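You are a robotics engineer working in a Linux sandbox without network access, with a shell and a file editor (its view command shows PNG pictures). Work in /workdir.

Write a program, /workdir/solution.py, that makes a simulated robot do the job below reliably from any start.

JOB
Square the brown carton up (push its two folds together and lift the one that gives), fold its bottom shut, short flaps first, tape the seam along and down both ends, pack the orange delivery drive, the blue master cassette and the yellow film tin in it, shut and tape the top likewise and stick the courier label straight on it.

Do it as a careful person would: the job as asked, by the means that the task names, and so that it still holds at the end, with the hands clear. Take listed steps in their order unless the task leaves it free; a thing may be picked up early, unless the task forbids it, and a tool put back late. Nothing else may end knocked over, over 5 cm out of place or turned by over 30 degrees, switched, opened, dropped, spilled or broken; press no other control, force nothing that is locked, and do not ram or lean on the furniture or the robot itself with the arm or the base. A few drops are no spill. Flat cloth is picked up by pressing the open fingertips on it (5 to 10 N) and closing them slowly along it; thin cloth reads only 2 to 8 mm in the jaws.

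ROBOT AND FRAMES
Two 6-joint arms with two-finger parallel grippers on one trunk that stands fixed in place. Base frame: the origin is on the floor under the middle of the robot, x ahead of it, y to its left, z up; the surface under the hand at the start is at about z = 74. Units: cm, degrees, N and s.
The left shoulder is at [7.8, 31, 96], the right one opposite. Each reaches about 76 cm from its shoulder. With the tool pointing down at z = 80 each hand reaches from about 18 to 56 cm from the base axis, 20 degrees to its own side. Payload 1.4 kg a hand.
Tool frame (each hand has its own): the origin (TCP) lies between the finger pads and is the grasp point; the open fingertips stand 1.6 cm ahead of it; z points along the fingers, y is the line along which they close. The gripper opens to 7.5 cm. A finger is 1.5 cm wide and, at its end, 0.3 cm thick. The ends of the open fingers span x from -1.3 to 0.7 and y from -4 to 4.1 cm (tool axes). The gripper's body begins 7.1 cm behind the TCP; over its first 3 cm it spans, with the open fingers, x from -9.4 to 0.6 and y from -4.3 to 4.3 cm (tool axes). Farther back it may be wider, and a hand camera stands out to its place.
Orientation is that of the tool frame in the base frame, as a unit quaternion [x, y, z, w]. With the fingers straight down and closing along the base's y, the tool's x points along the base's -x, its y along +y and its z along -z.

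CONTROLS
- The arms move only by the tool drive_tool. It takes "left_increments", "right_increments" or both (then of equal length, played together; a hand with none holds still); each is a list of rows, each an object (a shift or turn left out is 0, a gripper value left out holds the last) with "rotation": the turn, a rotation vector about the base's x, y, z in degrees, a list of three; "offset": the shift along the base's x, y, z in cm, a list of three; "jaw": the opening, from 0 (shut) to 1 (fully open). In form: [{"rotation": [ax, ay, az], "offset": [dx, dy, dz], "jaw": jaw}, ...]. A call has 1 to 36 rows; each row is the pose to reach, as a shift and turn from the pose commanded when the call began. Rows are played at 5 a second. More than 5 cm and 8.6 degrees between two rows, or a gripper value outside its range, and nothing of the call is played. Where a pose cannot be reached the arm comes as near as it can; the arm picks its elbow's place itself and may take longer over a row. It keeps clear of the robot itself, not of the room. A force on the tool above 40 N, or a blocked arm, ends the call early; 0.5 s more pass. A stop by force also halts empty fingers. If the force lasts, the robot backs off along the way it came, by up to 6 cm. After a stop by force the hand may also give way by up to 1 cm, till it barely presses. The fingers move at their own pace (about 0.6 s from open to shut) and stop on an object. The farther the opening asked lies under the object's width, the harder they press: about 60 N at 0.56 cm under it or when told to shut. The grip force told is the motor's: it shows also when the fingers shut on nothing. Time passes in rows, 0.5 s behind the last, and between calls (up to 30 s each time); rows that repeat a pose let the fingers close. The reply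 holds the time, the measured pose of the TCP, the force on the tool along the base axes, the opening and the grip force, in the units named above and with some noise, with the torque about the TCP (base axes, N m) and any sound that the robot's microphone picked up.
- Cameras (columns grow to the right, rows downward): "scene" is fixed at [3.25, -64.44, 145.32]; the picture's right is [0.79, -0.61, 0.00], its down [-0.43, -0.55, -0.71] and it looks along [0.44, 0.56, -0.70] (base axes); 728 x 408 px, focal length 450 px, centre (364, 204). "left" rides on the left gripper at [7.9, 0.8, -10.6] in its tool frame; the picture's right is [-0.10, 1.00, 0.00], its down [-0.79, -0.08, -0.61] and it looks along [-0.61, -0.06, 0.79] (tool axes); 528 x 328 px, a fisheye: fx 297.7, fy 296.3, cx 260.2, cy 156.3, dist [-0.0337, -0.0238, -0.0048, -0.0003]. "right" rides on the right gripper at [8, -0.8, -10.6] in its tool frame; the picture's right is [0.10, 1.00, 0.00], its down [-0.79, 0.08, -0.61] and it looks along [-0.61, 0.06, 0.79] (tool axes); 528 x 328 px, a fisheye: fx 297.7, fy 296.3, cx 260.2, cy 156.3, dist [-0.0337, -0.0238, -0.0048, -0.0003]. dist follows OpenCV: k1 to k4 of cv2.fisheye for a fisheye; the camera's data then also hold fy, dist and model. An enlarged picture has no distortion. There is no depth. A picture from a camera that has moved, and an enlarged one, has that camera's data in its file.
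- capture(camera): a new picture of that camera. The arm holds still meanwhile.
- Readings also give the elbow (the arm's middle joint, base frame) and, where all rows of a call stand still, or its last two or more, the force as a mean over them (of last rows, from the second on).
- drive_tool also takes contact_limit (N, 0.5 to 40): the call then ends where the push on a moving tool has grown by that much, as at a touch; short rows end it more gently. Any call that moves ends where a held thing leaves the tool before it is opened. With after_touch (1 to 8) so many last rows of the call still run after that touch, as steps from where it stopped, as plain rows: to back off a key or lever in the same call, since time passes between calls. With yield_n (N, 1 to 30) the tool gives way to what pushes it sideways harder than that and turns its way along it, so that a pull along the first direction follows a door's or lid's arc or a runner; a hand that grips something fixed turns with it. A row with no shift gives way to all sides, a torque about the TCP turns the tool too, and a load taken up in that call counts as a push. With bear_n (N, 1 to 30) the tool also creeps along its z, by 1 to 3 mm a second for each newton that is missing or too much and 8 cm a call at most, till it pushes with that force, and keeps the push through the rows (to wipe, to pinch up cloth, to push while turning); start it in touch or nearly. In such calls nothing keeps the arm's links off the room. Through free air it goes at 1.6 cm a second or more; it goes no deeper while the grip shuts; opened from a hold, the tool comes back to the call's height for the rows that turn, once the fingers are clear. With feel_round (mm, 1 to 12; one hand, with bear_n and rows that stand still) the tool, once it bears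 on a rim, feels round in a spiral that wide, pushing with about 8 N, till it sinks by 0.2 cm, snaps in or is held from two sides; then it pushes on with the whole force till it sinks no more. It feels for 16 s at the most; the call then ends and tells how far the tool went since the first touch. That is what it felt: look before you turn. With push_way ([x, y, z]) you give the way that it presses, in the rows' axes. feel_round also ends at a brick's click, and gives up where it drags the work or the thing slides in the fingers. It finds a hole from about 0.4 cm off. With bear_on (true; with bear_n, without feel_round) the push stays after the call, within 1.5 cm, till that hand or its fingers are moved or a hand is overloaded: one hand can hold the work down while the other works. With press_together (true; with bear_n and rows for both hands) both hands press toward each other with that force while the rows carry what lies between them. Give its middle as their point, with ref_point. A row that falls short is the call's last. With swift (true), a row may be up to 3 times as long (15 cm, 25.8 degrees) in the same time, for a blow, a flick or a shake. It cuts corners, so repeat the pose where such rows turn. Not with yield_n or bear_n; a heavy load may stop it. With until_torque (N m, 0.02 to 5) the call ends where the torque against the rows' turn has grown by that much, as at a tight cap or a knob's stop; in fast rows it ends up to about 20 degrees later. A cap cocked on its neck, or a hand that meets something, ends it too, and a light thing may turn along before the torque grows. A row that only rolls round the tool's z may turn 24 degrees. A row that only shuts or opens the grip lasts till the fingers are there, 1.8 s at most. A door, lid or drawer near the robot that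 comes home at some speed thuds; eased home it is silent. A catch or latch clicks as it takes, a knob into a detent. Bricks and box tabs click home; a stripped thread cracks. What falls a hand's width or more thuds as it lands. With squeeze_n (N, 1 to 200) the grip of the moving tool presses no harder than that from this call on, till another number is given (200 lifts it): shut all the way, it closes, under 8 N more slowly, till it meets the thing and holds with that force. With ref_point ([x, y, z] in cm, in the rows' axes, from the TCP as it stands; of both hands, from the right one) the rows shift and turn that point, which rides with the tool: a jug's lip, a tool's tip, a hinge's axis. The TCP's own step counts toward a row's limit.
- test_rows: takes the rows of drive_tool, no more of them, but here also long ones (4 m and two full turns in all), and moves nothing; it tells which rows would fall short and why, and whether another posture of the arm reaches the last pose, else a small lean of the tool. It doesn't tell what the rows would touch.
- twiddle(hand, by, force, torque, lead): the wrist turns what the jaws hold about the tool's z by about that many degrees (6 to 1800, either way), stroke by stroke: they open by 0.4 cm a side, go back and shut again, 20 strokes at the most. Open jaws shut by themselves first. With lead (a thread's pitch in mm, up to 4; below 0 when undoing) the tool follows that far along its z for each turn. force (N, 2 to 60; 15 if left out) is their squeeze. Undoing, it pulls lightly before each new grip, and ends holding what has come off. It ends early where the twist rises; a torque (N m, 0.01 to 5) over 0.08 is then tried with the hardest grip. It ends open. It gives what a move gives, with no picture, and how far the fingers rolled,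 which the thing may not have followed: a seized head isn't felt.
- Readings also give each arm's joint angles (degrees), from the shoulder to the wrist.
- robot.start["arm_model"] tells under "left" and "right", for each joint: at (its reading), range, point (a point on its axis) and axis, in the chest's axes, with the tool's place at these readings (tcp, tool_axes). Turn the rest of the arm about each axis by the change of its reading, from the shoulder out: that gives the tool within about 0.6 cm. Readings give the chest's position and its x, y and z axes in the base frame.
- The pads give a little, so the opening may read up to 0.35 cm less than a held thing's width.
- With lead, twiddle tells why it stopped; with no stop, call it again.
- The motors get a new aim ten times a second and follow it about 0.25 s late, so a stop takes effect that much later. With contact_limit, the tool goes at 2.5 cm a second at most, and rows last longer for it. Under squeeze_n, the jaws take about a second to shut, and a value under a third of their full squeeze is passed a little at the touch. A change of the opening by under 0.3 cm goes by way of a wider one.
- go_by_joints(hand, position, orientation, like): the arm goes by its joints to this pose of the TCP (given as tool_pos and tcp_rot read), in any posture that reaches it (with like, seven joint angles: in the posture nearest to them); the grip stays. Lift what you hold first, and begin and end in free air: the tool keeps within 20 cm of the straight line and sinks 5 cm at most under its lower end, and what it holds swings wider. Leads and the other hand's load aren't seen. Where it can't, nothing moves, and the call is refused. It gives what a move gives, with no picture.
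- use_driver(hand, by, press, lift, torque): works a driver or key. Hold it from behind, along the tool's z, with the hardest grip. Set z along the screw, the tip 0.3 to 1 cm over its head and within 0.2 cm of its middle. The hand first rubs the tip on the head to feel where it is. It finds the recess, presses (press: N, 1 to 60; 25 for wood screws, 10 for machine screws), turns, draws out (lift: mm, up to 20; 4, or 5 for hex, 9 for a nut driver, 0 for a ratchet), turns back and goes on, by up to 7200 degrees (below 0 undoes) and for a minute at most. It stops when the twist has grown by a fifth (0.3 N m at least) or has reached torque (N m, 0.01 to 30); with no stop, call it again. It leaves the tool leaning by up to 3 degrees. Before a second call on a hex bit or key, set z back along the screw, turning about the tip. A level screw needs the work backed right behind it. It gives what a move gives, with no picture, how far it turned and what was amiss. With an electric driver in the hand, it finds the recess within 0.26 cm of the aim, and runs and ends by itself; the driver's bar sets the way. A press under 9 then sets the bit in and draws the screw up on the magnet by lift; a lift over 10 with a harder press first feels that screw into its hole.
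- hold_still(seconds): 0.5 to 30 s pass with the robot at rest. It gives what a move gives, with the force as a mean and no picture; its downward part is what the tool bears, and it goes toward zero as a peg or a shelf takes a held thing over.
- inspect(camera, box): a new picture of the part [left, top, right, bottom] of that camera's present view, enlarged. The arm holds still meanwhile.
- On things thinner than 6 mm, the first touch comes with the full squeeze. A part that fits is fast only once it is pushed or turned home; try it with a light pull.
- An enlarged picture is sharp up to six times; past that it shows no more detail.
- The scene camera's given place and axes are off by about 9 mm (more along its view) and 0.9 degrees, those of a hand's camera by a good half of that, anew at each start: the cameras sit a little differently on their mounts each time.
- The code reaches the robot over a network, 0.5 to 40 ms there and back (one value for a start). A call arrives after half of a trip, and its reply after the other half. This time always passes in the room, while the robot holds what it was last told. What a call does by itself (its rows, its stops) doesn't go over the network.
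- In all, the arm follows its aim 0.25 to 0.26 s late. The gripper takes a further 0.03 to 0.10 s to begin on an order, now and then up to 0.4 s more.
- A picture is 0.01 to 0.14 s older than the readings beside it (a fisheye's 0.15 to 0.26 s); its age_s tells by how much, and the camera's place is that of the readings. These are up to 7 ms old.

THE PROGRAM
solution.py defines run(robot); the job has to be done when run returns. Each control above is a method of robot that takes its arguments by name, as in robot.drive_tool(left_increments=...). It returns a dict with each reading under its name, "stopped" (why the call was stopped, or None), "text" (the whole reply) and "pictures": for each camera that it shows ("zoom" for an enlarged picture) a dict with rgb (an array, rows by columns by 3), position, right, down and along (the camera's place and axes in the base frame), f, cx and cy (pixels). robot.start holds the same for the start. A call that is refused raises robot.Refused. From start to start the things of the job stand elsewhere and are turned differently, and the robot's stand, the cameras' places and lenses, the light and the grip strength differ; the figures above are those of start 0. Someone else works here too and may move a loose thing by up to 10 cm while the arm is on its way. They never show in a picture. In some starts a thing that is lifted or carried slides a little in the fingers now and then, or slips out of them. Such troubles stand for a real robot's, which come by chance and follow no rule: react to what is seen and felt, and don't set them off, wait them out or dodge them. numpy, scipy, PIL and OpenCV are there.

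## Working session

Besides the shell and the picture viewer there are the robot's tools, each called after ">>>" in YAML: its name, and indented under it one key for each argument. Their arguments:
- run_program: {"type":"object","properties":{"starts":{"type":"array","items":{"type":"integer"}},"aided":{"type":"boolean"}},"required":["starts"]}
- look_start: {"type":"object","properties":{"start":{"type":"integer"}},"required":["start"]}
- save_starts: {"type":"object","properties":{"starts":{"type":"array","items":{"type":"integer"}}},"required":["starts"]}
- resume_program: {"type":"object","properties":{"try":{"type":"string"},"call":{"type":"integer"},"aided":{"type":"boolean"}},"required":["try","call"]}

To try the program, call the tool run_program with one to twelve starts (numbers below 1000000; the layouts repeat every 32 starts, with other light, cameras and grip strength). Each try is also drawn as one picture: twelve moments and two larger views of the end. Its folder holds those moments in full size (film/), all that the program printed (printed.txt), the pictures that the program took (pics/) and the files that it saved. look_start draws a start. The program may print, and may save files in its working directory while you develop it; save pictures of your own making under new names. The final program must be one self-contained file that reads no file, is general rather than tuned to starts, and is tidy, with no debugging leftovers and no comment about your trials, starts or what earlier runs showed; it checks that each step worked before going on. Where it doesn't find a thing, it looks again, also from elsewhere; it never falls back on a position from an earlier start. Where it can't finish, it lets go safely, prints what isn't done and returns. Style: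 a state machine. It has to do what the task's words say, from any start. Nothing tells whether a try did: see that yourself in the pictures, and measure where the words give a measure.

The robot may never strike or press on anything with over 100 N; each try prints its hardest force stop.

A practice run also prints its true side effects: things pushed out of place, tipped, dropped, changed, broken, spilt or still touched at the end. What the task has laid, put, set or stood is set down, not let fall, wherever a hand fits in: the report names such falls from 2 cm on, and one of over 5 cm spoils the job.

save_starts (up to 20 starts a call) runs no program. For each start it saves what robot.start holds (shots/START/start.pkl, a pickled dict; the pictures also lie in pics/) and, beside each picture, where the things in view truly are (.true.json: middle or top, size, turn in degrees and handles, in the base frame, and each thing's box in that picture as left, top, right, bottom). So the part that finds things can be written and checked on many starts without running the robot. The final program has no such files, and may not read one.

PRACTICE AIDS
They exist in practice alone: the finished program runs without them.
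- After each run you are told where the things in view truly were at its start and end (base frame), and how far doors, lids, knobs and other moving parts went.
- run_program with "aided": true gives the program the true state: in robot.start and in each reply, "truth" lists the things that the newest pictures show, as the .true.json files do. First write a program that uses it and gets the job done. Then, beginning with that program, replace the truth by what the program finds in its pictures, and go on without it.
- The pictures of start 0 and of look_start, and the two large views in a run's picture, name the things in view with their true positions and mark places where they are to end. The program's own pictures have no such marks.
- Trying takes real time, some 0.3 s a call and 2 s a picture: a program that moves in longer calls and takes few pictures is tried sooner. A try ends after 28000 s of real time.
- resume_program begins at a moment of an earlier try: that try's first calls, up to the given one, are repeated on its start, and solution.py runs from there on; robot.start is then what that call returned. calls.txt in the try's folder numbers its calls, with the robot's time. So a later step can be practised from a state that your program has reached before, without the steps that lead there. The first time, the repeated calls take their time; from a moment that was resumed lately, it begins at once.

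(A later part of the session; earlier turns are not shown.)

```bash
cd /workdir && for f in e3 e6 e11 e12 e13 e16 e15 gun e17; do echo "### $f"; cat exp/$f.py; done
```

```text
### e3
TIP=vec(-0.3,0,1.6)
def main(s,A):
    c=s.T['carton']; F=vec(*c['centre'][:2],74); yaw=c['yaw']+90
    Rz=turn(Z,yaw); w=Rz@X; u=-Rz@Y
    a=F-10*u+0.3*Z
    def E(ang): return u*math.cos(math.radians(ang))+Z*math.sin(math.radians(ang))
    def L(p,t,f=(0,0,0)): return A.pushing('left',placing(TIP,p,Rz@turn(X,-t)@turn(Y,-10)@DOWN),f,TIP)
    def R(p,t,f=(0,0,0)): return A.pushing('right',placing(TIP,p,Rz@turn(X,t)@turn(Y,-10)@DOWN),f,TIP)
    B,th=true_box(s.T); log(B.inv()@(A.pose('right')@TIP),B.inv()@(A.pose('left')@TIP))
    def C(th): return a+20*u+12.3*E(th)+0.6*E(th-90)
    A.move(left=L(a-0.4*u+0.9*Z,56,2*u),right=R(C(105)+0.5*Z,0,-2.5*E(35)),speed=6); show(A,'up')
    a=a+12*u+3*w
    A.move(left=L(a-0.4*u+0.9*Z,56,2*u),right=R(C(105)+0.5*Z,0,-2.5*E(35)),speed=6); show(A,'shift')
    A.move(left=L(a-0.4*u+0.4*Z,60,2*u),right=R(C(122),5,-4*E(50)),speed=6); show(A,'122'); snap(s,a+10*u+6*Z)
    A.move(left=[L(a-4*u+1*Z,60)],right=R(C(130),5,-4*E(70)),speed=6); show(A,'130')
    A.move(left=[L(a-10*u+4*Z,56),L(a-17*u+8*Z,50)]); show(A,'left away',['right'])
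    for th in (150,170):
        A.move(right=R(C(th),0,-4*E(75)),speed=6); show(A,'%d'%th,['right'])
    snap(s,a+10*u+6*Z)
    for th in (150,130,110,90):
        A.move(right=R(C(th)+0.3*Z,0),speed=6); show(A,'%d'%th,['right'])
    A.move(right=R(C(80)+4*Z,0),speed=6); show(A,'off',[])
    for k in (2,5):
        A.reading=s.hold_still(seconds=k); show(A,'wait',[])
### e6
TIP=vec(-0.3,0,1.6)
def main(s,A):
    B,th=true_box(s.T); log(B.p,th)
    u=-B.R[:,0]; u[2]=0; u=unit(u); w=np.cross(Z,u); Rz=np.array([w,-u,Z]).T
    def E(ang): return u*math.cos(math.radians(ang))+Z*math.sin(math.radians(ang))
    a=B.p-10*u-6.5*E(th)
    def H(h,p,b,phi=12,f=(0,0,0)):
        sg=1 if h=='left' else -1
        return A.pushing(h,placing(TIP,p,Rz@turn(Y,-phi)@turn(X,-sg*b)@DOWN),f,TIP)
    def at(th,fl,out=0,f=0,lv=2.5):
        n=E(th-90); c,sn=math.cos(math.radians(fl)),math.sin(math.radians(fl)); o=-w*(4.45+lv*c+0.5*sn)
        return dict(left=H('left',a+2.5*E(th)+o+n*(lv*sn-0.6*c-out),25,f=f*E(25)),right=H('right',a+20*u+11.5*E(th)+o-n*(lv*sn-0.6*c-out),max(25,105-th),f=-f*E(25)))
    A.move(left=A.aim['left'].shifted(8*Z),right=A.aim['right'].shifted(3*Z))
    k=at(th,0,2); A.move(left=k['left'].shifted(5*Z),right=k['right'].shifted(6*Z)); A.move(**k,speed=8); show(A,'near')
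    for t in (48,62,76,90):
        A.move(**at(t,0,f=2.5),speed=4); show(A,'th%d'%t)
    snap(s,B.p,16)
    for fl in (30,60,90):
        A.move(**at(90,fl,f=1.5),speed=4); show(A,'fl%d'%fl)
    snap(s,B.p,16)
    A.move(left=A.aim['left'].shifted(-6*w),right=A.aim['right'].shifted(-6*w),speed=4); show(A,'off'); snap(s,B.p,16)
    s.capture(camera='right')
### e11
def main(s,A):
    l=A.pose('left')@TIP; r=A.pose('right')@TIP; m=(l+r)/2; d0=(r-l)/2; n=np.linalg.norm(d0); d1=n*unit(vec(2.7,-10,0))
    def hold(p,d,phi,b=48,f=3,yaw=0,fz=0):
        return {h:HP(A,h,p-SIDE[h]*d,b,phi,0,yaw,SIDE[h]*f*unit(d)+fz*Z) for h in HANDS}
    end=vec(41,-9,95.2)
    for k in (0.3,0.6,0.85,1):
        A.move(**hold(m+(end-m)*k,n*unit(d0+(d1-d0)*k*k),30-15*k,yaw=8-8*k),speed=6); rep(A,'k%.1f'%k)
    end[2]=93.2; A.move(**hold(end,d1,15),speed=4); rep(A,'down'); snap(s,end-8*Z,16)
    for a in (20,40,60,80,92):
        c,sn=math.cos(math.radians(a)),math.sin(math.radians(a)); p=end.copy(); p[2]=89.7+3.5*c+0.5*sn
        A.move(**hold(p,d1+3.5*sn*Y,15,48-a*0.25,f=5*c,fz=-4*sn),speed=4); rep(A,'a%d'%a)
    snap(s,end-8*Z,16)
    A.move(**{h:A.aim[h].shifted(vec(0,SIDE[h]*8,7)) for h in HANDS},speed=5); rep(A,'off'); snap(s,end-8*Z,16)
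### e12
def main(s,A):
    def at(B,a,f,out=0,lv=5.6):
        yaw=heading(B.R[:,0])-90; v=B.R[:,0]; w=np.cross(v,Z); c,sn=math.cos(math.radians(a)),math.sin(math.radians(a)); o={}
        for h in HANDS:
            e=SIDE[h]*v; n=c*e+sn*Z
            o[h]=HP(A,h,B.p+10.17*e+4.45*Z+lv*(c*Z-sn*e)+(0.4+out)*n-(1+SIDE[h]*0.7)*w,np.interp(a,(25,90,130),(40,18,12)),20,0,yaw,-f*n)
        return o
    def go(K,sp=6): A.move(**{h:[k[h] for k in K] for h in HANDS},speed=sp)
    for top in (70,90,110,130):
        B,th=true_box(s.T,s.fresh); a0=s.T['right bottom flap']['now']
        go([at(B,a0,0,3),at(B,a0,0,0.5)],10)
        go([at(B,a,min(0.27*(a-a0),3+0.07*a)) for a in np.linspace(a0,top,6)]); rep(A,'top%d'%top)
        if top==130: snap(s,B.p+4*Z,13); s.capture(camera='right')
        go([at(B,a,0) for a in np.linspace(top,top-40,4)]+[at(B,top-40,0,2)]); rep(A,'rest')
    snap(s,B.p+4*Z,13)
### e13
def main(s,A):
    if REPLICA:
        A.move(left=HP(A,'left',(40,10,99),20,15),right=HP(A,'right',(40,-25,99),20,15)); s._r.put(Pose((40.8,-8.7,85.5),turn(Z,96)@turn(X,180)),87,{'left bottom flap':110,'right bottom flap':110}); A.grip(left=0,right=0)
    B,th=true_box(s.T,s.fresh); yaw=heading(B.R[:,0]); c=B.p.copy(); c[2]=95.3
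    A.move(left=[A.aim['left'].shifted(vec(0,5,4)),HP(A,'left',(42,18,97),30,15)],right=[A.aim['right'].shifted(4*Z)])
    def pinch(c,yaw,dz=0): return Pose(c+turn(Z,yaw)@vec(0,-6.67,dz),turn(Z,yaw)@DOWN)
    A.move(right=pinch(c,yaw,4),jaws={'right':0.5}); A.move(right=pinch(c,yaw),speed=6); A.grip(right=0); rep(A,'pinch',['right'])
    c=vec(44,-14,95.5)
    A.move(right=pinch(c,0),spin=30); rep(A,'turned',['right']); A.grip(right=0.4); A.move(right=pinch(c,0,4)); rep(A,'off',['right'])
    B,th=true_box(s.T,s.fresh)
    def at(a,f,out=0,lv=5.4):
        yaw=wrap(heading(B.R[:,0]),180); w=turn(Z,yaw)@X; v=turn(Z,yaw)@Y; c,sn=math.cos(math.radians(a)),math.sin(math.radians(a)); o={}
        for h in HANDS:
            e=SIDE[h]*v; n=c*e+sn*Z
            o[h]=HP(A,h,B.p+6.67*e+4.8*Z+lv*(c*Z-sn*e)+(0.4+out)*n,np.interp(a,(0,90),(48,28)),15,0,yaw,-f*n)
        return o
    def go(K,sp=6,**k): A.move(**{h:[k[h] for k in K] for h in HANDS},speed=sp,**k)
    go([at(0,0,4,8)],12,jaws={'right':0}); go([at(0,0,3),at(0,0,0.5)],8)
    for a in (10,20,30,40,50,70,85,95):
        go([at(a,min(5,0.3*a))],4); rep(A,'a%d'%a)
    snap(s,B.p+4*Z,13)
    A.move(right=[at(a,0)['right'] for a in (90,70,50,30)],speed=6); rep(A,'right off'); snap(s,B.p+4*Z,13)
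### e16
def main(s,A):
    B,th=true_box(s.T,s.fresh); yaw=heading(B.R[:,0]); c=B.p.copy(); c[2]=95.3
    A.move(left=[A.aim['left'].shifted(vec(0,3,7)),HP(A,'left',(42,18,97),30,15)],right=[A.aim['right'].shifted(7*Z)])
    def pinch(c,yaw,dz=0): return Pose(c+turn(Z,yaw)@vec(0,-6.67,dz),turn(Z,yaw)@DOWN)
    A.move(right=pinch(c,yaw,4),jaws={'right':0.5}); A.move(right=pinch(c,yaw),speed=6); A.grip(right=0); rep(A,'pinch',['right'])
    c=vec(44,-8,95.5)
    A.move(right=pinch(c,-15),spin=30); rep(A,'turned',['right']); A.grip(right=0.4); A.move(right=pinch(c,-15,4)); rep(A,'off',['right'])
    B,th=true_box(s.T,s.fresh)
    def at(a,f,out=0,lv=5.4,du=0):
        yaw=wrap(heading(B.R[:,0]),180); w=turn(Z,yaw)@X; v=turn(Z,yaw)@Y; c,sn=math.cos(math.radians(a)),math.sin(math.radians(a)); o={}
        for h in HANDS:
            e=SIDE[h]*v; n=c*e+sn*Z
            o[h]=HP(A,h,B.p+6.67*e+4.8*Z+lv*(c*Z-sn*e)+(0.4+out)*n+SIDE[h]*du*w,np.interp(a,(0,90),(48,28)),15,0,yaw,-f*n)
        return o
    def go(K,sp=6,**k): A.move(**{h:[k[h] for k in K] for h in HANDS},speed=sp,**k)
    go([at(0,0,4,8)],12,jaws={'right':0}); go([at(0,0,3,-2,4),at(0,0,0.5,-2,4)],8)
    for f in (2,3,4,5,6,7): go([at(0,f,0,-2,4)],3); rep(A,'square %d'%f)
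    go([at(0,0,3,-2,4)]); rep(A,'free'); B,th=true_box(s.T,s.fresh); go([at(0,0,3),at(0,0,0.5)],8)
    for a in (10,20,30,40,50,70):
        go([at(a,min(5,0.3*a))],4); rep(A,'a%d'%a)
### e15
ROLLER=vec(14.1,-5,0)
def gun_setup(s,A,beta=32):
    global G,hold,pt,B,d,top
    G=Pose((48.7,-35.6,76.9),turn(Z,4)); hold=Pose((-6.3,-1.7,0.0),turn(Y,-beta)@DOWN); pt=hold.inv()@ROLLER
    B,th=true_box(s.T,s.fresh); d=-(turn(Z,wrap(heading(B.R[:,0]),180))@X); top=B.p+4.98*Z
def GP(A,u,z,a,f=(0,0),side=0):
    ca,sa=math.cos(math.radians(a)),math.sin(math.radians(a)); gx=-Z*ca-d*sa; gy=-d*ca+Z*sa; POINT['right']=pt
    return A.pushing('right',placing(ROLLER,top+u*d+z*Z+side*np.cross(d,Z),np.array([gx,gy,np.cross(gx,gy)]).T)@hold,f[0]*d+f[1]*Z,pt)
def grep(A,t):
    s=A.robot; rep(A,t); g=s.T.get('red tape gun'); E=A.pose('right')@hold.inv()
    if 'red tape gun' in s.fresh:
        e0=g['centre']-E.p; e1=g['handles'][0]-E@vec(-9.35,-1.75,0); r=E@ROLLER+e0+(e0-e1)*1.5-top
        log('     roller u%.1f side%.1f z%.1f'%(r@d,r@np.cross(d,Z),g.get('foot_top_z',[0])[0]+1.25-top[2]),'F',np.round(A.force('right')),[k for k in s.T if 'tape' in k and 'gun' not in k])
def LP(A,u,z,f,b=0,phi=35,yaw=0): return HP(A,'left',top+u*d+z*Z,b,phi,0,yaw,-f*Z)
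def main(s,A):
    gun_setup(s,A); v=np.cross(d,Z); r=A.pose('right')@TIP
    A.move(left=A.aim['left'].shifted(vec(0,3,8)),right=HP(A,'right',r,52,10,f=-8*Z))
    A.move(left=LP(A,5,6.5,0,0,25).shifted(1.8*v),jaws={'left':0.5})
    A.move(left=[LP(A,5,4,0,0,25).shifted(1.5*v),LP(A,5,2.5,5,0,25).shifted(0.4*v),LP(A,5,0.6,8,0,25),LP(A,5,0.6,18,0,25)],speed=4); rep(A,'press')
    A.move(right=A.aim['right'].shifted(vec(0,-8,6))); rep(A,'right off'); s.capture(camera='left')
    A.move(right=(G@hold).shifted(15*Z),jaws={'right':0.6})
    A.move(right=G@hold,speed=8); A.grip(right=0); A.load['right']=(4.7,hold.inv()@vec(1.5,0,0))
    A.move(right=[A.pushing('right',(G@hold).shifted(z*Z),(0,0,0)) for z in(1,18)],speed=10); grep(A,'up')
    A.move(right=[GP(A,-15,0,20,side=-14),GP(A,-14,-4.5,12)]); grep(A,'before')
    for u,f in ((-11.6,2),(-11.6,7)):
        A.move(right=GP(A,u,-4.5,10,(f,0)),speed=4); grep(A,'f%d'%f)
    A.move(right=GP(A,-11.6,-0.5,10,(7,0)),speed=3); grep(A,'up')
    A.move(right=[GP(A,-11.2,0.9,12,(4,-3)),GP(A,-10,1.25,15,(2,-10))],speed=3); grep(A,'over')
    A.move(right=GP(A,-7,1.25,15,(1,-16)),speed=3); grep(A,'top'); snap(s,top-10*d,9)
    A.move(right=GP(A,-4,1.25,15,(1,-16)),speed=3); grep(A,'top'); snap(s,top-10*d,9); s.capture(camera='left')
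### gun
ROLLER=vec(14.1,-5,0); hold=Pose((-6.3,-1.7,0.0),turn(Y,-30)@turn(Z,180)@DOWN); pt=hold.inv()@ROLLER
def gun_setup(s,A,held=False):
    global B,d,top,v,yw
    B,th=true_box(s.T,s.fresh); yw=wrap(heading(B.R[:,0]),180); d=-(turn(Z,yw)@X); top=B.p+4.98*Z; v=np.cross(d,Z)
    if held: A.load['right']=(4.7,hold.inv()@vec(1.5,0,0)); POINT['right']=pt
def GR(a):
    ca,sa=math.cos(math.radians(a)),math.sin(math.radians(a)); gx=-Z*ca-d*sa; gy=-d*ca+Z*sa; return np.array([gx,gy,np.cross(gx,gy)]).T
def GP(A,u,z,a,f=(0,0,0),side=0):
    POINT['right']=pt
    return A.pushing('right',placing(ROLLER,top+u*d+z*Z+side*v,GR(a))@hold,f[0]*d+f[1]*v+f[2]*Z,pt)
def where(A): r=A.pose('right')@pt-top; return vec(r@d,r@v,r[2])
def give(A):
    M=A.model['right']; P,pts,ax=M.chain(A.joints('right')); J=np.cross(ax,P@pt-pts)@np.array([d,v,Z]).T
    return np.radians(J.T@(J/M.STIFFNESS[:,None]))
def grep(A,t):
    s=A.robot; s.mark({'aim': {h: (A.aim[h].p, A.aim[h].R) for h in HANDS}}); g=s.T.get('red tape gun'); E=A.pose('right')@hold.inv(); f=A.felt('right',pt); x=''
    if 'red tape gun' in s.fresh:
        c=np.array(g['centre']); e=c-g['handles'][0]; a=math.degrees(math.atan2(-e@d,-e[2]))-10.6; r=c+GR(a)@ROLLER-top
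        x='true u%.1f z%.1f a%.0f t%d'%(r@d,r[2],a,g['tilt'])
    log('#%d %s at %.1f,%.1f,%.1f'%(s.n,t,*where(A)),x,'a%.0f F%.1f,%.1f,%.1f w%.2f'%(math.degrees(math.atan2(-E.R[:,0]@d,-E.R[2,0])),f@d,f@v,f[2],A.width('right')),s.carton().replace(' r-0','').replace(' r0','').replace(' p-180','').replace(' p180','').split(' top')[0])
def step(A,u,z,a,f,side=0,t='',speed=5):
    A.move(right=GP(A,u,z,a,f,side),speed=speed,spin=25); F=vec(*f)+np.linalg.solve(give(A),vec(u,side,z)-where(A)); grep(A,t+'[%.1f,%.1f,%.1f]'%tuple(F)); return F
def LP(A,u,z,f,side=0,phi=25,yaw=0): return HP(A,'left',top+u*d+z*Z+side*v,0,phi,0,yw+yaw,-f*Z)
### e17
ROLLER=vec(14.1,-5,0); hold=Pose((-6.3,-1.7,0.0),turn(Y,-30)@turn(Z,180)@DOWN); pt=hold.inv()@ROLLER
def gun_setup(s,A,held=False):
    global B,d,top,v,yw
    B,th=true_box(s.T,s.fresh); yw=wrap(heading(B.R[:,0]),180); d=-(turn(Z,yw)@X); top=B.p+4.98*Z; v=np.cross(d,Z)
    if held: A.load['right']=(4.7,hold.inv()@vec(1.5,0,0)); POINT['right']=pt
def GR(a):
    ca,sa=math.cos(math.radians(a)),math.sin(math.radians(a)); gx=-Z*ca-d*sa; gy=-d*ca+Z*sa; return np.array([gx,gy,np.cross(gx,gy)]).T
def GP(A,u,z,a,f=(0,0,0),side=0):
    POINT['right']=pt
    return A.pushing('right',placing(ROLLER,top+u*d+z*Z+side*v,GR(a))@hold,f[0]*d+f[1]*v+f[2]*Z,pt)
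def where(A): r=A.pose('right')@pt-top; return vec(r@d,r@v,r[2])
def give(A):
    M=A.model['right']; P,pts,ax=M.chain(A.joints('right')); J=np.cross(ax,P@pt-pts)@np.array([d,v,Z]).T
    return np.radians(J.T@(J/M.STIFFNESS[:,None]))
def grep(A,t):
    s=A.robot; s.mark({'aim': {h: (A.aim[h].p, A.aim[h].R) for h in HANDS}}); g=s.T.get('red tape gun'); E=A.pose('right')@hold.inv(); f=A.felt('right',pt); x=''
    if 'red tape gun' in s.fresh:
        e0=g['centre']-E.p; e1=g['handles'][0]-E@vec(-9.35,-1.75,0); r=E@ROLLER+e0+(e0-e1)*1.5-top
        x='true %.1f,%.1f,%.1f'%(r@d,r@v,g.get('foot_top_z',[0])[0]+1.25-top[2])
    log('#%d %s at %.1f,%.1f,%.1f'%(s.n,t,*where(A)),x,'a%.0f F%.1f,%.1f,%.1f w%.2f'%(math.degrees(math.atan2(-E.R[:,0]@d,-E.R[2,0])),f@d,f@v,f[2],A.width('right')),s.carton().replace(' r-0','').replace(' r0','').replace(' p-180','').replace(' p180','').split(' top')[0])
def step(A,u,z,a,f,side=0,t='',speed=5):
    A.move(right=GP(A,u,z,a,f,side),speed=speed,spin=25); F=vec(*f)+np.linalg.solve(give(A),vec(u,side,z)-where(A)); grep(A,t+'[%.1f,%.1f,%.1f]'%tuple(F)); return F
def LP(A,u,z,f,side=0,phi=25,yaw=0): return HP(A,'left',top+u*d+z*Z+side*v,0,phi,0,yw+yaw,-f*Z)
def main(s,A):
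    if REPLICA:
        A.move(**{h:HP(A,h,vec(44,-8+SIDE[h]*6,97),40,15,0,-20) for h in HANDS},jaws={'left':0,'right':0}); s._r.put(Pose((44.2,-8.2,85.5),turn(Z,-20)@turn(X,180)),88,{'left bottom flap':88,'right bottom flap':88,'front bottom flap':45,'back bottom flap':45}); A.grip(left=0,right=0)
    gun_setup(s,A)
    if REPLICA:
        A.move(**{h:[HP(A,h,top+SIDE[h]*3*v+3.5*Z,36,15,0,yw,-3*Z-SIDE[h]*3*v),HP(A,h,top+SIDE[h]*1.3*v,28,15,0,yw,-9*Z)] for h in HANDS},speed=4); rep(A,'shut'); r=A.pose('right')@TIP
        A.move(left=A.aim['left'].shifted(vec(0,3,8)),right=HP(A,'right',r,52,10,0,yw,f=-9*Z))
        A.move(left=LP(A,5,6.5,0,1.8),jaws={'left':0.5})
        A.move(left=[LP(A,5,4,0,1.5),LP(A,5,2.5,5,0.4),LP(A,5,0,8),LP(A,5,0,22)],speed=4); rep(A,'press')
        A.move(right=A.aim['right'].shifted(vec(0,-8,6)))
        G=Pose((48.7,-35.6,76.9),turn(Z,4)); h0=Pose((-6.3,-1.7,0.0),turn(Y,-30)@DOWN)
        A.move(right=(G@h0).shifted(12*Z),jaws={'right':0.6})
        A.move(right=G@h0,speed=8); A.grip(right=0)
        A.move(right=[A.pushing('right',Pose(G.p,turn(Z,y))@h0,3*Z,h0.inv()@vec(1.5,0,0)) for y in(4,20,35,50,62)]); A.move(right=Pose(G.p,turn(Z,62))@h0); A.grip(right=0.6)
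        G=A.pose('right')@h0.inv(); g=s.T['red tape gun']; G=Pose(g['centre'],turn(Z,g['yaw'])); p=G@hold.p+11*Z
        A.move(right=A.swing('right',A.aim['right'].shifted(11*Z),(G@hold).shifted(11*Z))); show(A,'over',['right'],0)
        A.move(right=G@hold,speed=8); A.grip(right=0); show(A,'held',['right'],0); snap(s,G.p,15)
    else: A.move(left=LP(A,5,0.6,23),speed=4)
    gun_setup(s,A,True); P=A.aim['right']
    A.move(right=[A.pushing('right',P.shifted(z*Z),(0,0,0)) for z in(1,18)],speed=10); grep(A,'up')
    A.move(right=A.swing('right',GP(A,-15,0,10,side=-18))+[GP(A,-14.5,-4.5,5)]); grep(A,'before'); snap(s,top+8*Z,25)
    F=vec(0,0,0)
    for k in range(2): F=np.clip(step(A,-13.5,-4.5,5,F,t='trim'),-4,4)
    for f in (0.5,1.5,2.5,3.5):
        F=np.clip(step(A,-11.6,-4.5,5,(f,F[1],F[2]),t='f%.1f'%f),-4,4)
    for z in (-3.5,-2.5,-1.5):
        F=np.clip(step(A,where(A)[0],z,5,(3.5,F[1],F[2]),t='z%.1f'%z),-6,6)
```

```bash
cd /workdir && for f in e18 e19 e28 e22 e24 e25 e27; do echo "### $f"; cat exp/$f.py; done
```

```text
### e18
ROLLER=vec(14.1,-5,0); hold=Pose((-6.3,-1.7,0.0),turn(Y,-30)@turn(Z,180)@DOWN); pt=hold.inv()@ROLLER
def gun_setup(s,A,held=False):
    global B,d,top,v,yw
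    B,th=true_box(s.T,s.fresh); yw=wrap(heading(B.R[:,0]),180); d=-(turn(Z,yw)@X); top=B.p+4.98*Z; v=np.cross(d,Z)
    if held: A.load['right']=(4.7,hold.inv()@vec(1.5,0,0)); POINT['right']=pt
def GR(a):
    ca,sa=math.cos(math.radians(a)),math.sin(math.radians(a)); gx=-Z*ca-d*sa; gy=-d*ca+Z*sa; return np.array([gx,gy,np.cross(gx,gy)]).T
def GP(A,u,z,a,f=(0,0,0),side=0):
    POINT['right']=pt
    return A.pushing('right',placing(ROLLER,top+u*d+z*Z+side*v,GR(a))@hold,f[0]*d+f[1]*v+f[2]*Z,pt)
def where(A): r=A.pose('right')@pt-top; return vec(r@d,r@v,r[2])
def give(A):
    M=A.model['right']; P,pts,ax=M.chain(A.joints('right')); J=np.cross(ax,P@pt-pts)@np.array([d,v,Z]).T
    return np.radians(J.T@(J/M.STIFFNESS[:,None]))
def grep(A,t):
    s=A.robot; s.mark({'aim': {h: (A.aim[h].p, A.aim[h].R) for h in HANDS}}); g=s.T.get('red tape gun'); E=A.pose('right')@hold.inv(); f=A.felt('right',pt); x=''
    if 'red tape gun' in s.fresh:
        e0=g['centre']-E.p; e1=g['handles'][0]-E@vec(-9.35,-1.75,0); r=E@ROLLER+e0+(e0-e1)*1.5-top
        x='true %.1f,%.1f,%.1f'%(r@d,r@v,g.get('foot_top_z',[0])[0]+1.25-top[2])
    log('#%d %s at %.1f,%.1f,%.1f'%(s.n,t,*where(A)),x,'a%.0f F%.1f,%.1f,%.1f w%.2f'%(math.degrees(math.atan2(-E.R[:,0]@d,-E.R[2,0])),f@d,f@v,f[2],A.width('right')),s.carton().replace(' r-0','').replace(' r0','').replace(' p-180','').replace(' p180','').split(' top')[0])
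def step(A,u,z,a,f,side=0,t='',speed=5):
    A.move(right=GP(A,u,z,a,f,side),speed=speed,spin=25); F=vec(*f)+np.linalg.solve(give(A),vec(u,side,z)-where(A)); grep(A,t+'[%.1f,%.1f,%.1f]'%tuple(F)); return F
def LP(A,u,z,f,side=0,phi=25,yaw=0): return HP(A,'left',top+u*d+z*Z+side*v,0,phi,0,yw+yaw,-f*Z)
def main(s,A):
    gun_setup(s,A,True); F=vec(0,0,0)
    F=step(A,-11.9,-0.2,5,(3.5,0,0),t='z0')
    F=step(A,-11.9,0.3,5,(1.2,0,0),t='ease')
    for u,z in ((-11.5,1),(-11,1.6),(-10.5,2)): F=step(A,u,z,7,(1.2,0,0.5),t='over')
    snap(s,top-10*d,7)
    for f in (3,7): F=np.clip(step(A,-9,1.5,8,(0.5,0,-f),t='down'),-4,4)
    for u in (-7,-5): F=np.clip(step(A,u,where(A)[2],10,(F[0],F[1],-7),t='u%d'%u),-4,4)
    snap(s,top-8*d,8)
    A.move(left=[LP(A,5,0.6,0),LP(A,5,7,0,2)],speed=8); grep(A,'left off')
    A.move(left=LP(A,3,8,0,14,35,-70)); s.capture(camera='left'); snap(s,top-2*d,12)
### e19
ROLLER=vec(14.1,-5,0); hold=Pose((-6.3,-1.7,0.0),turn(Y,-30)@turn(Z,180)@DOWN); pt=hold.inv()@ROLLER
def gun_setup(s,A,held=False):
    global B,d,top,v,yw
    B,th=true_box(s.T,s.fresh); yw=wrap(heading(B.R[:,0]),180); d=-(turn(Z,yw)@X); top=B.p+4.98*Z; v=np.cross(d,Z)
    if held: A.load['right']=(4.7,hold.inv()@vec(1.5,0,0)); POINT['right']=pt
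def GR(a):
    ca,sa=math.cos(math.radians(a)),math.sin(math.radians(a)); gx=-Z*ca-d*sa; gy=-d*ca+Z*sa; return np.array([gx,gy,np.cross(gx,gy)]).T
def GP(A,u,z,a,f=(0,0,0),side=0):
    POINT['right']=pt
    return A.pushing('right',placing(ROLLER,top+u*d+z*Z+side*v,GR(a))@hold,f[0]*d+f[1]*v+f[2]*Z,pt)
def where(A): r=A.pose('right')@pt-top; return vec(r@d,r@v,r[2])
def give(A):
    M=A.model['right']; P,pts,ax=M.chain(A.joints('right')); J=np.cross(ax,P@pt-pts)@np.array([d,v,Z]).T
    return np.radians(J.T@(J/M.STIFFNESS[:,None]))
def grep(A,t):
    s=A.robot; s.mark({'aim': {h: (A.aim[h].p, A.aim[h].R) for h in HANDS}}); g=s.T.get('red tape gun'); E=A.pose('right')@hold.inv(); f=A.felt('right',pt); x=''
    if 'red tape gun' in s.fresh:
        e0=g['centre']-E.p; e1=g['handles'][0]-E@vec(-9.35,-1.75,0); r=E@ROLLER+e0+(e0-e1)*1.5-top
        x='true %.1f,%.1f,%.1f'%(r@d,r@v,r[2])
    log('#%d %s at %.1f,%.1f,%.1f'%(s.n,t,*where(A)),x,'a%.0f F%.1f,%.1f,%.1f w%.2f'%(math.degrees(math.atan2(-E.R[:,0]@d,-E.R[2,0])),f@d,f@v,f[2],A.width('right')),s.carton().replace(' r-0','').replace(' r0','').replace(' p-180','').replace(' p180','').split(' top')[0])
def step(A,u,z,a,f,side=0,t='',speed=5):
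    A.move(right=GP(A,u,z,a,f,side),speed=speed,spin=25); F=vec(*f)+np.linalg.solve(give(A),vec(u,side,z)-where(A)); grep(A,t+'[%.1f,%.1f,%.1f]'%tuple(F)); return F
def LP(A,u,z,f,side=0,phi=25,yaw=0): return HP(A,'left',top+u*d+z*Z+side*v,0,phi,0,yw+yaw,-f*Z)
def main(s,A):
    gun_setup(s,A,True); F=vec(0.4,0,0); c=lambda F:np.clip(F,-1.2,1.2)
    A.move(left=LP(A,-5,7,0,9,55,-70),jaws={'left':1}); s.inspect(camera='left',box=[150,20,370,157])
    for u,a in ((-2,15),(1,22),(4,30),(6,38),(7,45),(8,52),(9,60)): F=c(step(A,u,where(A)[2],a,(0.4,F[1],-6),t='u%d'%u))
    A.move(left=[LP(A,-3,4,0,0,35,-70),LP(A,-3,0.4,0,0,35,-70),LP(A,-3,0.4,18,0,35,-70)],speed=8); rep(A,'left on',['left'])
    snap(s,top+3*d,12)
    step(A,10.0,1.6,62,(0.2,0,-1),t='ease')
    step(A,12.8,1.0,65,(0,0,0),t='out')
    step(A,12.8,-2.0,65,(0,0,0),t='dn'); snap(s,top+10*d,9)
    for f in (1.5,3,4.5): F=c(step(A,12,-2,65,(-f,0,0),t='f%.1f'%f))
    for z in (-3,-4,-5): F=c(step(A,where(A)[0],z,65,(-4.5,F[1],F[2]),t='z%d'%z))
    snap(s,top+10*d,9)
    for a in (55,45,38,31,24): F=c(step(A,where(A)[0],-5,a,(-4.5,F[1],F[2]),t='a%d'%a))
    snap(s,top+10*d,9)
    step(A,16,-5,30,(0,0,0),t='away'); snap(s,top+10*d,9)
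### e28
ROLLER=vec(14.1,-5,0); hold=Pose((-6.3,-1.7,0.0),turn(Y,-30)@turn(Z,180)@DOWN); pt=hold.inv()@ROLLER
def gun_setup(s,A,held=False):
    global B,d,top,v,yw
    B,th=true_box(s.T,s.fresh); yw=wrap(heading(B.R[:,0]),180); d=-(turn(Z,yw)@X); top=B.p+4.98*Z; v=np.cross(d,Z)
    if held: A.load['right']=(4.7,hold.inv()@vec(1.5,0,0)); POINT['right']=pt
def GR(a):
    ca,sa=math.cos(math.radians(a)),math.sin(math.radians(a)); gx=-Z*ca-d*sa; gy=-d*ca+Z*sa; return np.array([gx,gy,np.cross(gx,gy)]).T
def GP(A,u,z,a,f=(0,0,0),side=0):
    POINT['right']=pt
    return A.pushing('right',placing(ROLLER,top+u*d+z*Z+side*v,GR(a))@hold,f[0]*d+f[1]*v+f[2]*Z,pt)
def where(A): r=A.pose('right')@pt-top; return vec(r@d,r@v,r[2])
def give(A):
    M=A.model['right']; P,pts,ax=M.chain(A.joints('right')); J=np.cross(ax,P@pt-pts)@np.array([d,v,Z]).T
    return np.radians(J.T@(J/M.STIFFNESS[:,None]))
def grep(A,t):
    s=A.robot; s.mark({'aim': {h: (A.aim[h].p, A.aim[h].R) for h in HANDS}}); g=s.T.get('red tape gun'); E=A.pose('right')@hold.inv(); f=A.felt('right',pt); x=''
    if 'red tape gun' in s.fresh:
        c=np.array(g['centre']); e=c-g['handles'][0]; a=math.degrees(math.atan2(-e@d,-e[2]))-10.6; r=c+GR(a)@ROLLER-top
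        x='true u%.1f z%.1f a%.0f t%d'%(r@d,r[2],a,g['tilt'])
    log('#%d %s at %.1f,%.1f,%.1f'%(s.n,t,*where(A)),x,'a%.0f F%.1f,%.1f,%.1f w%.2f'%(math.degrees(math.atan2(-E.R[:,0]@d,-E.R[2,0])),f@d,f@v,f[2],A.width('right')),s.carton().replace(' r-0','').replace(' r0','').replace(' p-180','').replace(' p180','').split(' top')[0])
def step(A,u,z,a,f,side=0,t='',speed=5):
    A.move(right=GP(A,u,z,a,f,side),speed=speed,spin=25); F=vec(*f)+np.linalg.solve(give(A),vec(u,side,z)-where(A)); grep(A,t+'[%.1f,%.1f,%.1f]'%tuple(F)); return F
def LP(A,u,z,f,side=0,phi=25,yaw=0): return HP(A,'left',top+u*d+z*Z+side*v,0,phi,0,yw+yaw,-f*Z)
def main(s,A):
    gun_setup(s,A,True); c=lambda F:np.clip(F,-2.5,2.5)
    F=c(step(A,13.9,-1.0,56,(0,0,0),side=-1,t='off'))
    for k in range(2): F=c(step(A,13.9,-2.2,56,F,side=-1,t='dn'))
    for f in (1,2,3,4.5): F=c(step(A,12.7,-2.2,56,(-f,F[1],F[2]),side=-1,t='f%.1f'%f))
    snap(s,top+11*d-2*Z,5)
    for z in (-3,-3.8,-4.6,-5.4): F=c(step(A,where(A)[0],z,56,(-4,F[1],F[2]),side=-1,t='z%.1f'%z))
    snap(s,top+11*d-4*Z,5)
    for a in (48,42,37,32): F=c(step(A,where(A)[0],-5.4,a,(-3,F[1],F[2]),side=-1,t='a%d'%a))
    step(A,17,-4,35,(0,0,0),t='away'); step(A,17,0,20,(0,0,0),side=-8,t='away',speed=10); snap(s,top+10*d-3*Z,7)
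### e22
def lab(s,A,t):
    l=s.T['courier label']; show(A,t,['left'],0); log('   label',l['centre'],l['yaw'],l['tilt'],l['foot_top_z'],'' if 'courier label' in s.fresh else 'old')
def main(s,A):
    l=s.T['courier label']; hd=l['yaw']+90; e=turn(Z,hd)@X; p=np.array(l['centre'])-3.3*e
    P=lambda q,phi=25:HP(A,"left",q,0,90-phi,-90,hd)
    log(A.model['left'].solve(P(p)),A.model['left'].solve(P(p-4*e+1*Z)))
    A.move(left=A.swing('left',P(p-6*e+14*Z,35)),jaws={'left':0.45})
    A.move(left=P(p-4*e+1*Z,35)); lab(s,A,'before')
    if not REPLICA: s.capture(camera='left')
    A.move(left=P(p),speed=5); lab(s,A,'at'); snap(s,p,7)
    A.grip(left=0); lab(s,A,'shut'); snap(s,p,7)
    A.move(left=P(p-3*e+1*Z),speed=4); lab(s,A,'pull')
    A.move(left=P(p-8*e+4*Z,30),speed=4); lab(s,A,'pull'); snap(s,p,9)
    A.move(left=P(p-10*e+14*Z,30),speed=8); lab(s,A,'up'); snap(s,p-7*e+11*Z,9)
    if not REPLICA: s.capture(camera='left')
    show(A,'end')
### e24
ROLLER=vec(14.1,-5,0); hold=Pose((-6.3,-1.7,0.0),turn(Y,-30)@turn(Z,180)@DOWN); pt=hold.inv()@ROLLER
def gun_setup(s,A,held=False):
    global B,d,top,v,yw
    B,th=true_box(s.T,s.fresh); yw=wrap(heading(B.R[:,0]),180); d=-(turn(Z,yw)@X); top=B.p+4.98*Z; v=np.cross(d,Z)
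    if held: A.load['right']=(4.7,hold.inv()@vec(1.5,0,0)); POINT['right']=pt
def GR(a):
    ca,sa=math.cos(math.radians(a)),math.sin(math.radians(a)); gx=-Z*ca-d*sa; gy=-d*ca+Z*sa; return np.array([gx,gy,np.cross(gx,gy)]).T
def GP(A,u,z,a,f=(0,0,0),side=0):
    POINT['right']=pt
    return A.pushing('right',placing(ROLLER,top+u*d+z*Z+side*v,GR(a))@hold,f[0]*d+f[1]*v+f[2]*Z,pt)
def where(A): r=A.pose('right')@pt-top; return vec(r@d,r@v,r[2])
def give(A):
    M=A.model['right']; P,pts,ax=M.chain(A.joints('right')); J=np.cross(ax,P@pt-pts)@np.array([d,v,Z]).T
    return np.radians(J.T@(J/M.STIFFNESS[:,None]))
def grep(A,t):
    s=A.robot; s.mark({'aim': {h: (A.aim[h].p, A.aim[h].R) for h in HANDS}}); g=s.T.get('red tape gun'); E=A.pose('right')@hold.inv(); f=A.felt('right',pt); x=''
    if 'red tape gun' in s.fresh:
        c=np.array(g['centre']); e=c-g['handles'][0]; a=math.degrees(math.atan2(-e@d,-e[2]))-10.6; r=c+GR(a)@ROLLER-top
        x='true u%.1f z%.1f a%.0f t%d'%(r@d,r[2],a,g['tilt'])
    log('#%d %s at %.1f,%.1f,%.1f'%(s.n,t,*where(A)),x,'a%.0f F%.1f,%.1f,%.1f w%.2f'%(math.degrees(math.atan2(-E.R[:,0]@d,-E.R[2,0])),f@d,f@v,f[2],A.width('right')),s.carton().replace(' r-0','').replace(' r0','').replace(' p-180','').replace(' p180','').split(' top')[0])
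def step(A,u,z,a,f,side=0,t='',speed=5):
    A.move(right=GP(A,u,z,a,f,side),speed=speed,spin=25); F=vec(*f)+np.linalg.solve(give(A),vec(u,side,z)-where(A)); grep(A,t+'[%.1f,%.1f,%.1f]'%tuple(F)); return F
def LP(A,u,z,f,side=0,phi=25,yaw=0): return HP(A,'left',top+u*d+z*Z+side*v,0,phi,0,yw+yaw,-f*Z)
def lab(s,A,t):
    l=s.T['courier label']; show(A,t,HANDS,0); log('   label',l['centre'],l['yaw'],l['tilt'],l['foot_top_z'],'' if 'courier label' in s.fresh else 'old')
def main(s,A):
    hd=-3; e=turn(Z,hd)@X; c=vec(48.4,-14.1,90.4)
    P=lambda u,z,phi=28,f=0:HP(A,'left',c+u*e+z*Z,0,90-phi,-90,hd,-f*Z)
    A.load['right']=(4.7,hold.inv()@vec(1.5,0,0)); G=Pose((46,-38,76.9),turn(Z,62))@hold
    A.move(right=A.swing('right',A.pushing('right',G.shifted(18*Z),(0,0,0)))); A.move(right=A.pushing('right',G,(0,0,0)),speed=10)
    A.load['right']=(0,X); A.move(right=G); A.grip(right=0.6); log(s.T['red tape gun'])
    Q=lambda u,z,f=0,side=0:HP(A,'right',c+u*e+z*Z+side*Y,0,35,0,20,-f*Z)
    A.move(right=A.swing('right',G.shifted(14*Z),Q(0,10,0,-18),Q(5,5)),jaws={'right':0.6})
    A.move(left=[P(-2.6,2),P(-2.7,0.6)],speed=3); lab(s,A,'down')
    A.move(right=[Q(4.5,0.5),Q(4.5,0.5,8)],speed=5,jaws={'right':0.3}); lab(s,A,'hold'); snap(s,c,9)
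    A.move(left=P(-2.7,1.0),jaws={'left':0.15},dwell=3); lab(s,A,'open')
    for u in (-5,-7,-10): A.move(left=P(u,1.5),speed=3); lab(s,A,'back')
    snap(s,c,9)
    A.move(left=P(-14,8).shifted(20*Y)); lab(s,A,'away')
    A.move(right=[Q(4.5,0.5),Q(4.5,4),Q(-3,4),Q(-3,0.5),Q(-3,0.5,8),Q(-3,0.5),Q(-3,7)],speed=8); lab(s,A,'pressed'); s.capture(camera='right')
    show(A,'end')
### e25
def main(s,A):
    if REPLICA:
        A.move(left=HP(A,'left',(35,7,99),20,15),right=HP(A,'right',(45,-14,97),0,35)); m=s._r.m
        for w in('left','right','front','back'): m.joint(w+' bottom flap').range[:]=(1.56,1.575)
        m.joint('left wall').range[:]=(1.54,1.56)
        s._r.put(Pose((49.1,-14,85.5),turn(Z,-4)@turn(X,180)),89,{w+' bottom flap':90 for w in('left','right','front','back')}); A.grip(left=0,right=0)
    B,th=true_box(s.T,s.fresh); yaw=heading(B.R[:,0]); c0=B.p*vec(1,1,0); c1=vec(42,-6,0)
    def top(c,yaw,z,f=0): return {h:HP(A,h,c+turn(Z,yaw)@vec(-5.5,4.2,0)*SIDE[h]+(90.4+z)*Z,25,25,0,0,-f*Z) for h in HANDS}
    def go(K,sp=6,**k): A.move(**{h:[x[h] for x in K] for h in HANDS},speed=sp,**k)
    k=top(c0,yaw,5); A.move(**{h:A.swing(h,k[h]) for h in HANDS},jaws={'left':0,'right':0})
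    go([top(c0,yaw,0.5),top(c0,yaw,0.5,5)]); rep(A,'on')
    go([top(c0+t*(c1-c0),yaw+t*(-95-yaw),0.5,5) for t in np.linspace(0,1,10)]); rep(A,'turned')
    go([top(c1,-93,0.5),top(c1,-93,5)]); rep(A,'off')
    B,th=true_box(s.T,s.fresh); yaw=wrap(heading(B.R[:,0])-90,180); Rz=turn(Z,yaw); c=B.p*vec(1,1,0)
    def ends(x,z,out=0,f=0): return {h:HP(A,h,c+Rz@vec(x,SIDE[h]*(10.6+out),z),48,15,0,yaw,-SIDE[h]*f*Rz@Y) for h in HANDS}
    go([ends(-2,96,5)],15); 
    if not REPLICA: snap(s,B.p,14)
    go([ends(-2,77.8,3)],15); go([ends(-2,77.8),ends(-2,77.8,0,4)],4); rep(A,'grip')
    for x,z in ((-1,81),(1,84),(1,86),(1,89),(1,92)): go([ends(x,z,0,4)],5); rep(A,'z%d'%z)
    snap(s,B.p,18)
    go([ends(1,86.8,0,4)],4); rep(A,'down'); go([ends(1,86.8,0,0),ends(1,87,3),ends(1,95,5)],5); rep(A,'off'); snap(s,B.p,18)
### e27
def viewing(target,dist,yaw,phi,b=0):
    R=turn(Z,yaw)@turn(Y,-phi)@turn(X,b)@DOWN
    return placing(vec(8,0,-10.6)+dist*(turn(Y,-24)@Z),target,R)
def main(s,A):
    B,th=true_box(s.T); Rz=turn(Z,heading(B.R[:,0])-90); c=B.p.copy(); c[2]=74.7
    park={h:placing(TIP,(28,42*SIDE[h],98),turn(Y,-15)@DOWN) for h in HANDS}
    A.move(**park)
    for h in HANDS:
        sg=SIDE[h]
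        for u,v,dist,yaw,phi,b in ((0,6,45,-15,25,15),(7,11,32,0,15,0),(7,12,22,0,20,20),(7,12,23,0,20,45),(7,12,23,-20,50,10),(7,12,22,-60,15,0),(7,12,22,40,15,20),(-7,12,22,0,10,0),(-7,12,23,0,15,45),(-7,12,22,-70,20,0),(-5,10,32,-40,15,15),(7,-5,32,-20,20,30),(7,-11,25,-20,25,40),(7,12,22,0,20,20)):
            P=viewing(c+Rz@vec(u,sg*v,0),dist,sg*yaw,phi,-sg*b); q,miss=A.model[h].solve(P)
            if q[2]<35: continue
            A.move(**{h:A.swing(h,P)},dwell=2)
            if not REPLICA: s.capture(camera=h)
        A.move(**{h:A.swing(h,A.aim[h].shifted(12*Z),park[h])})
    if not REPLICA: s.capture(camera='scene'); snap(s,c,20)
```

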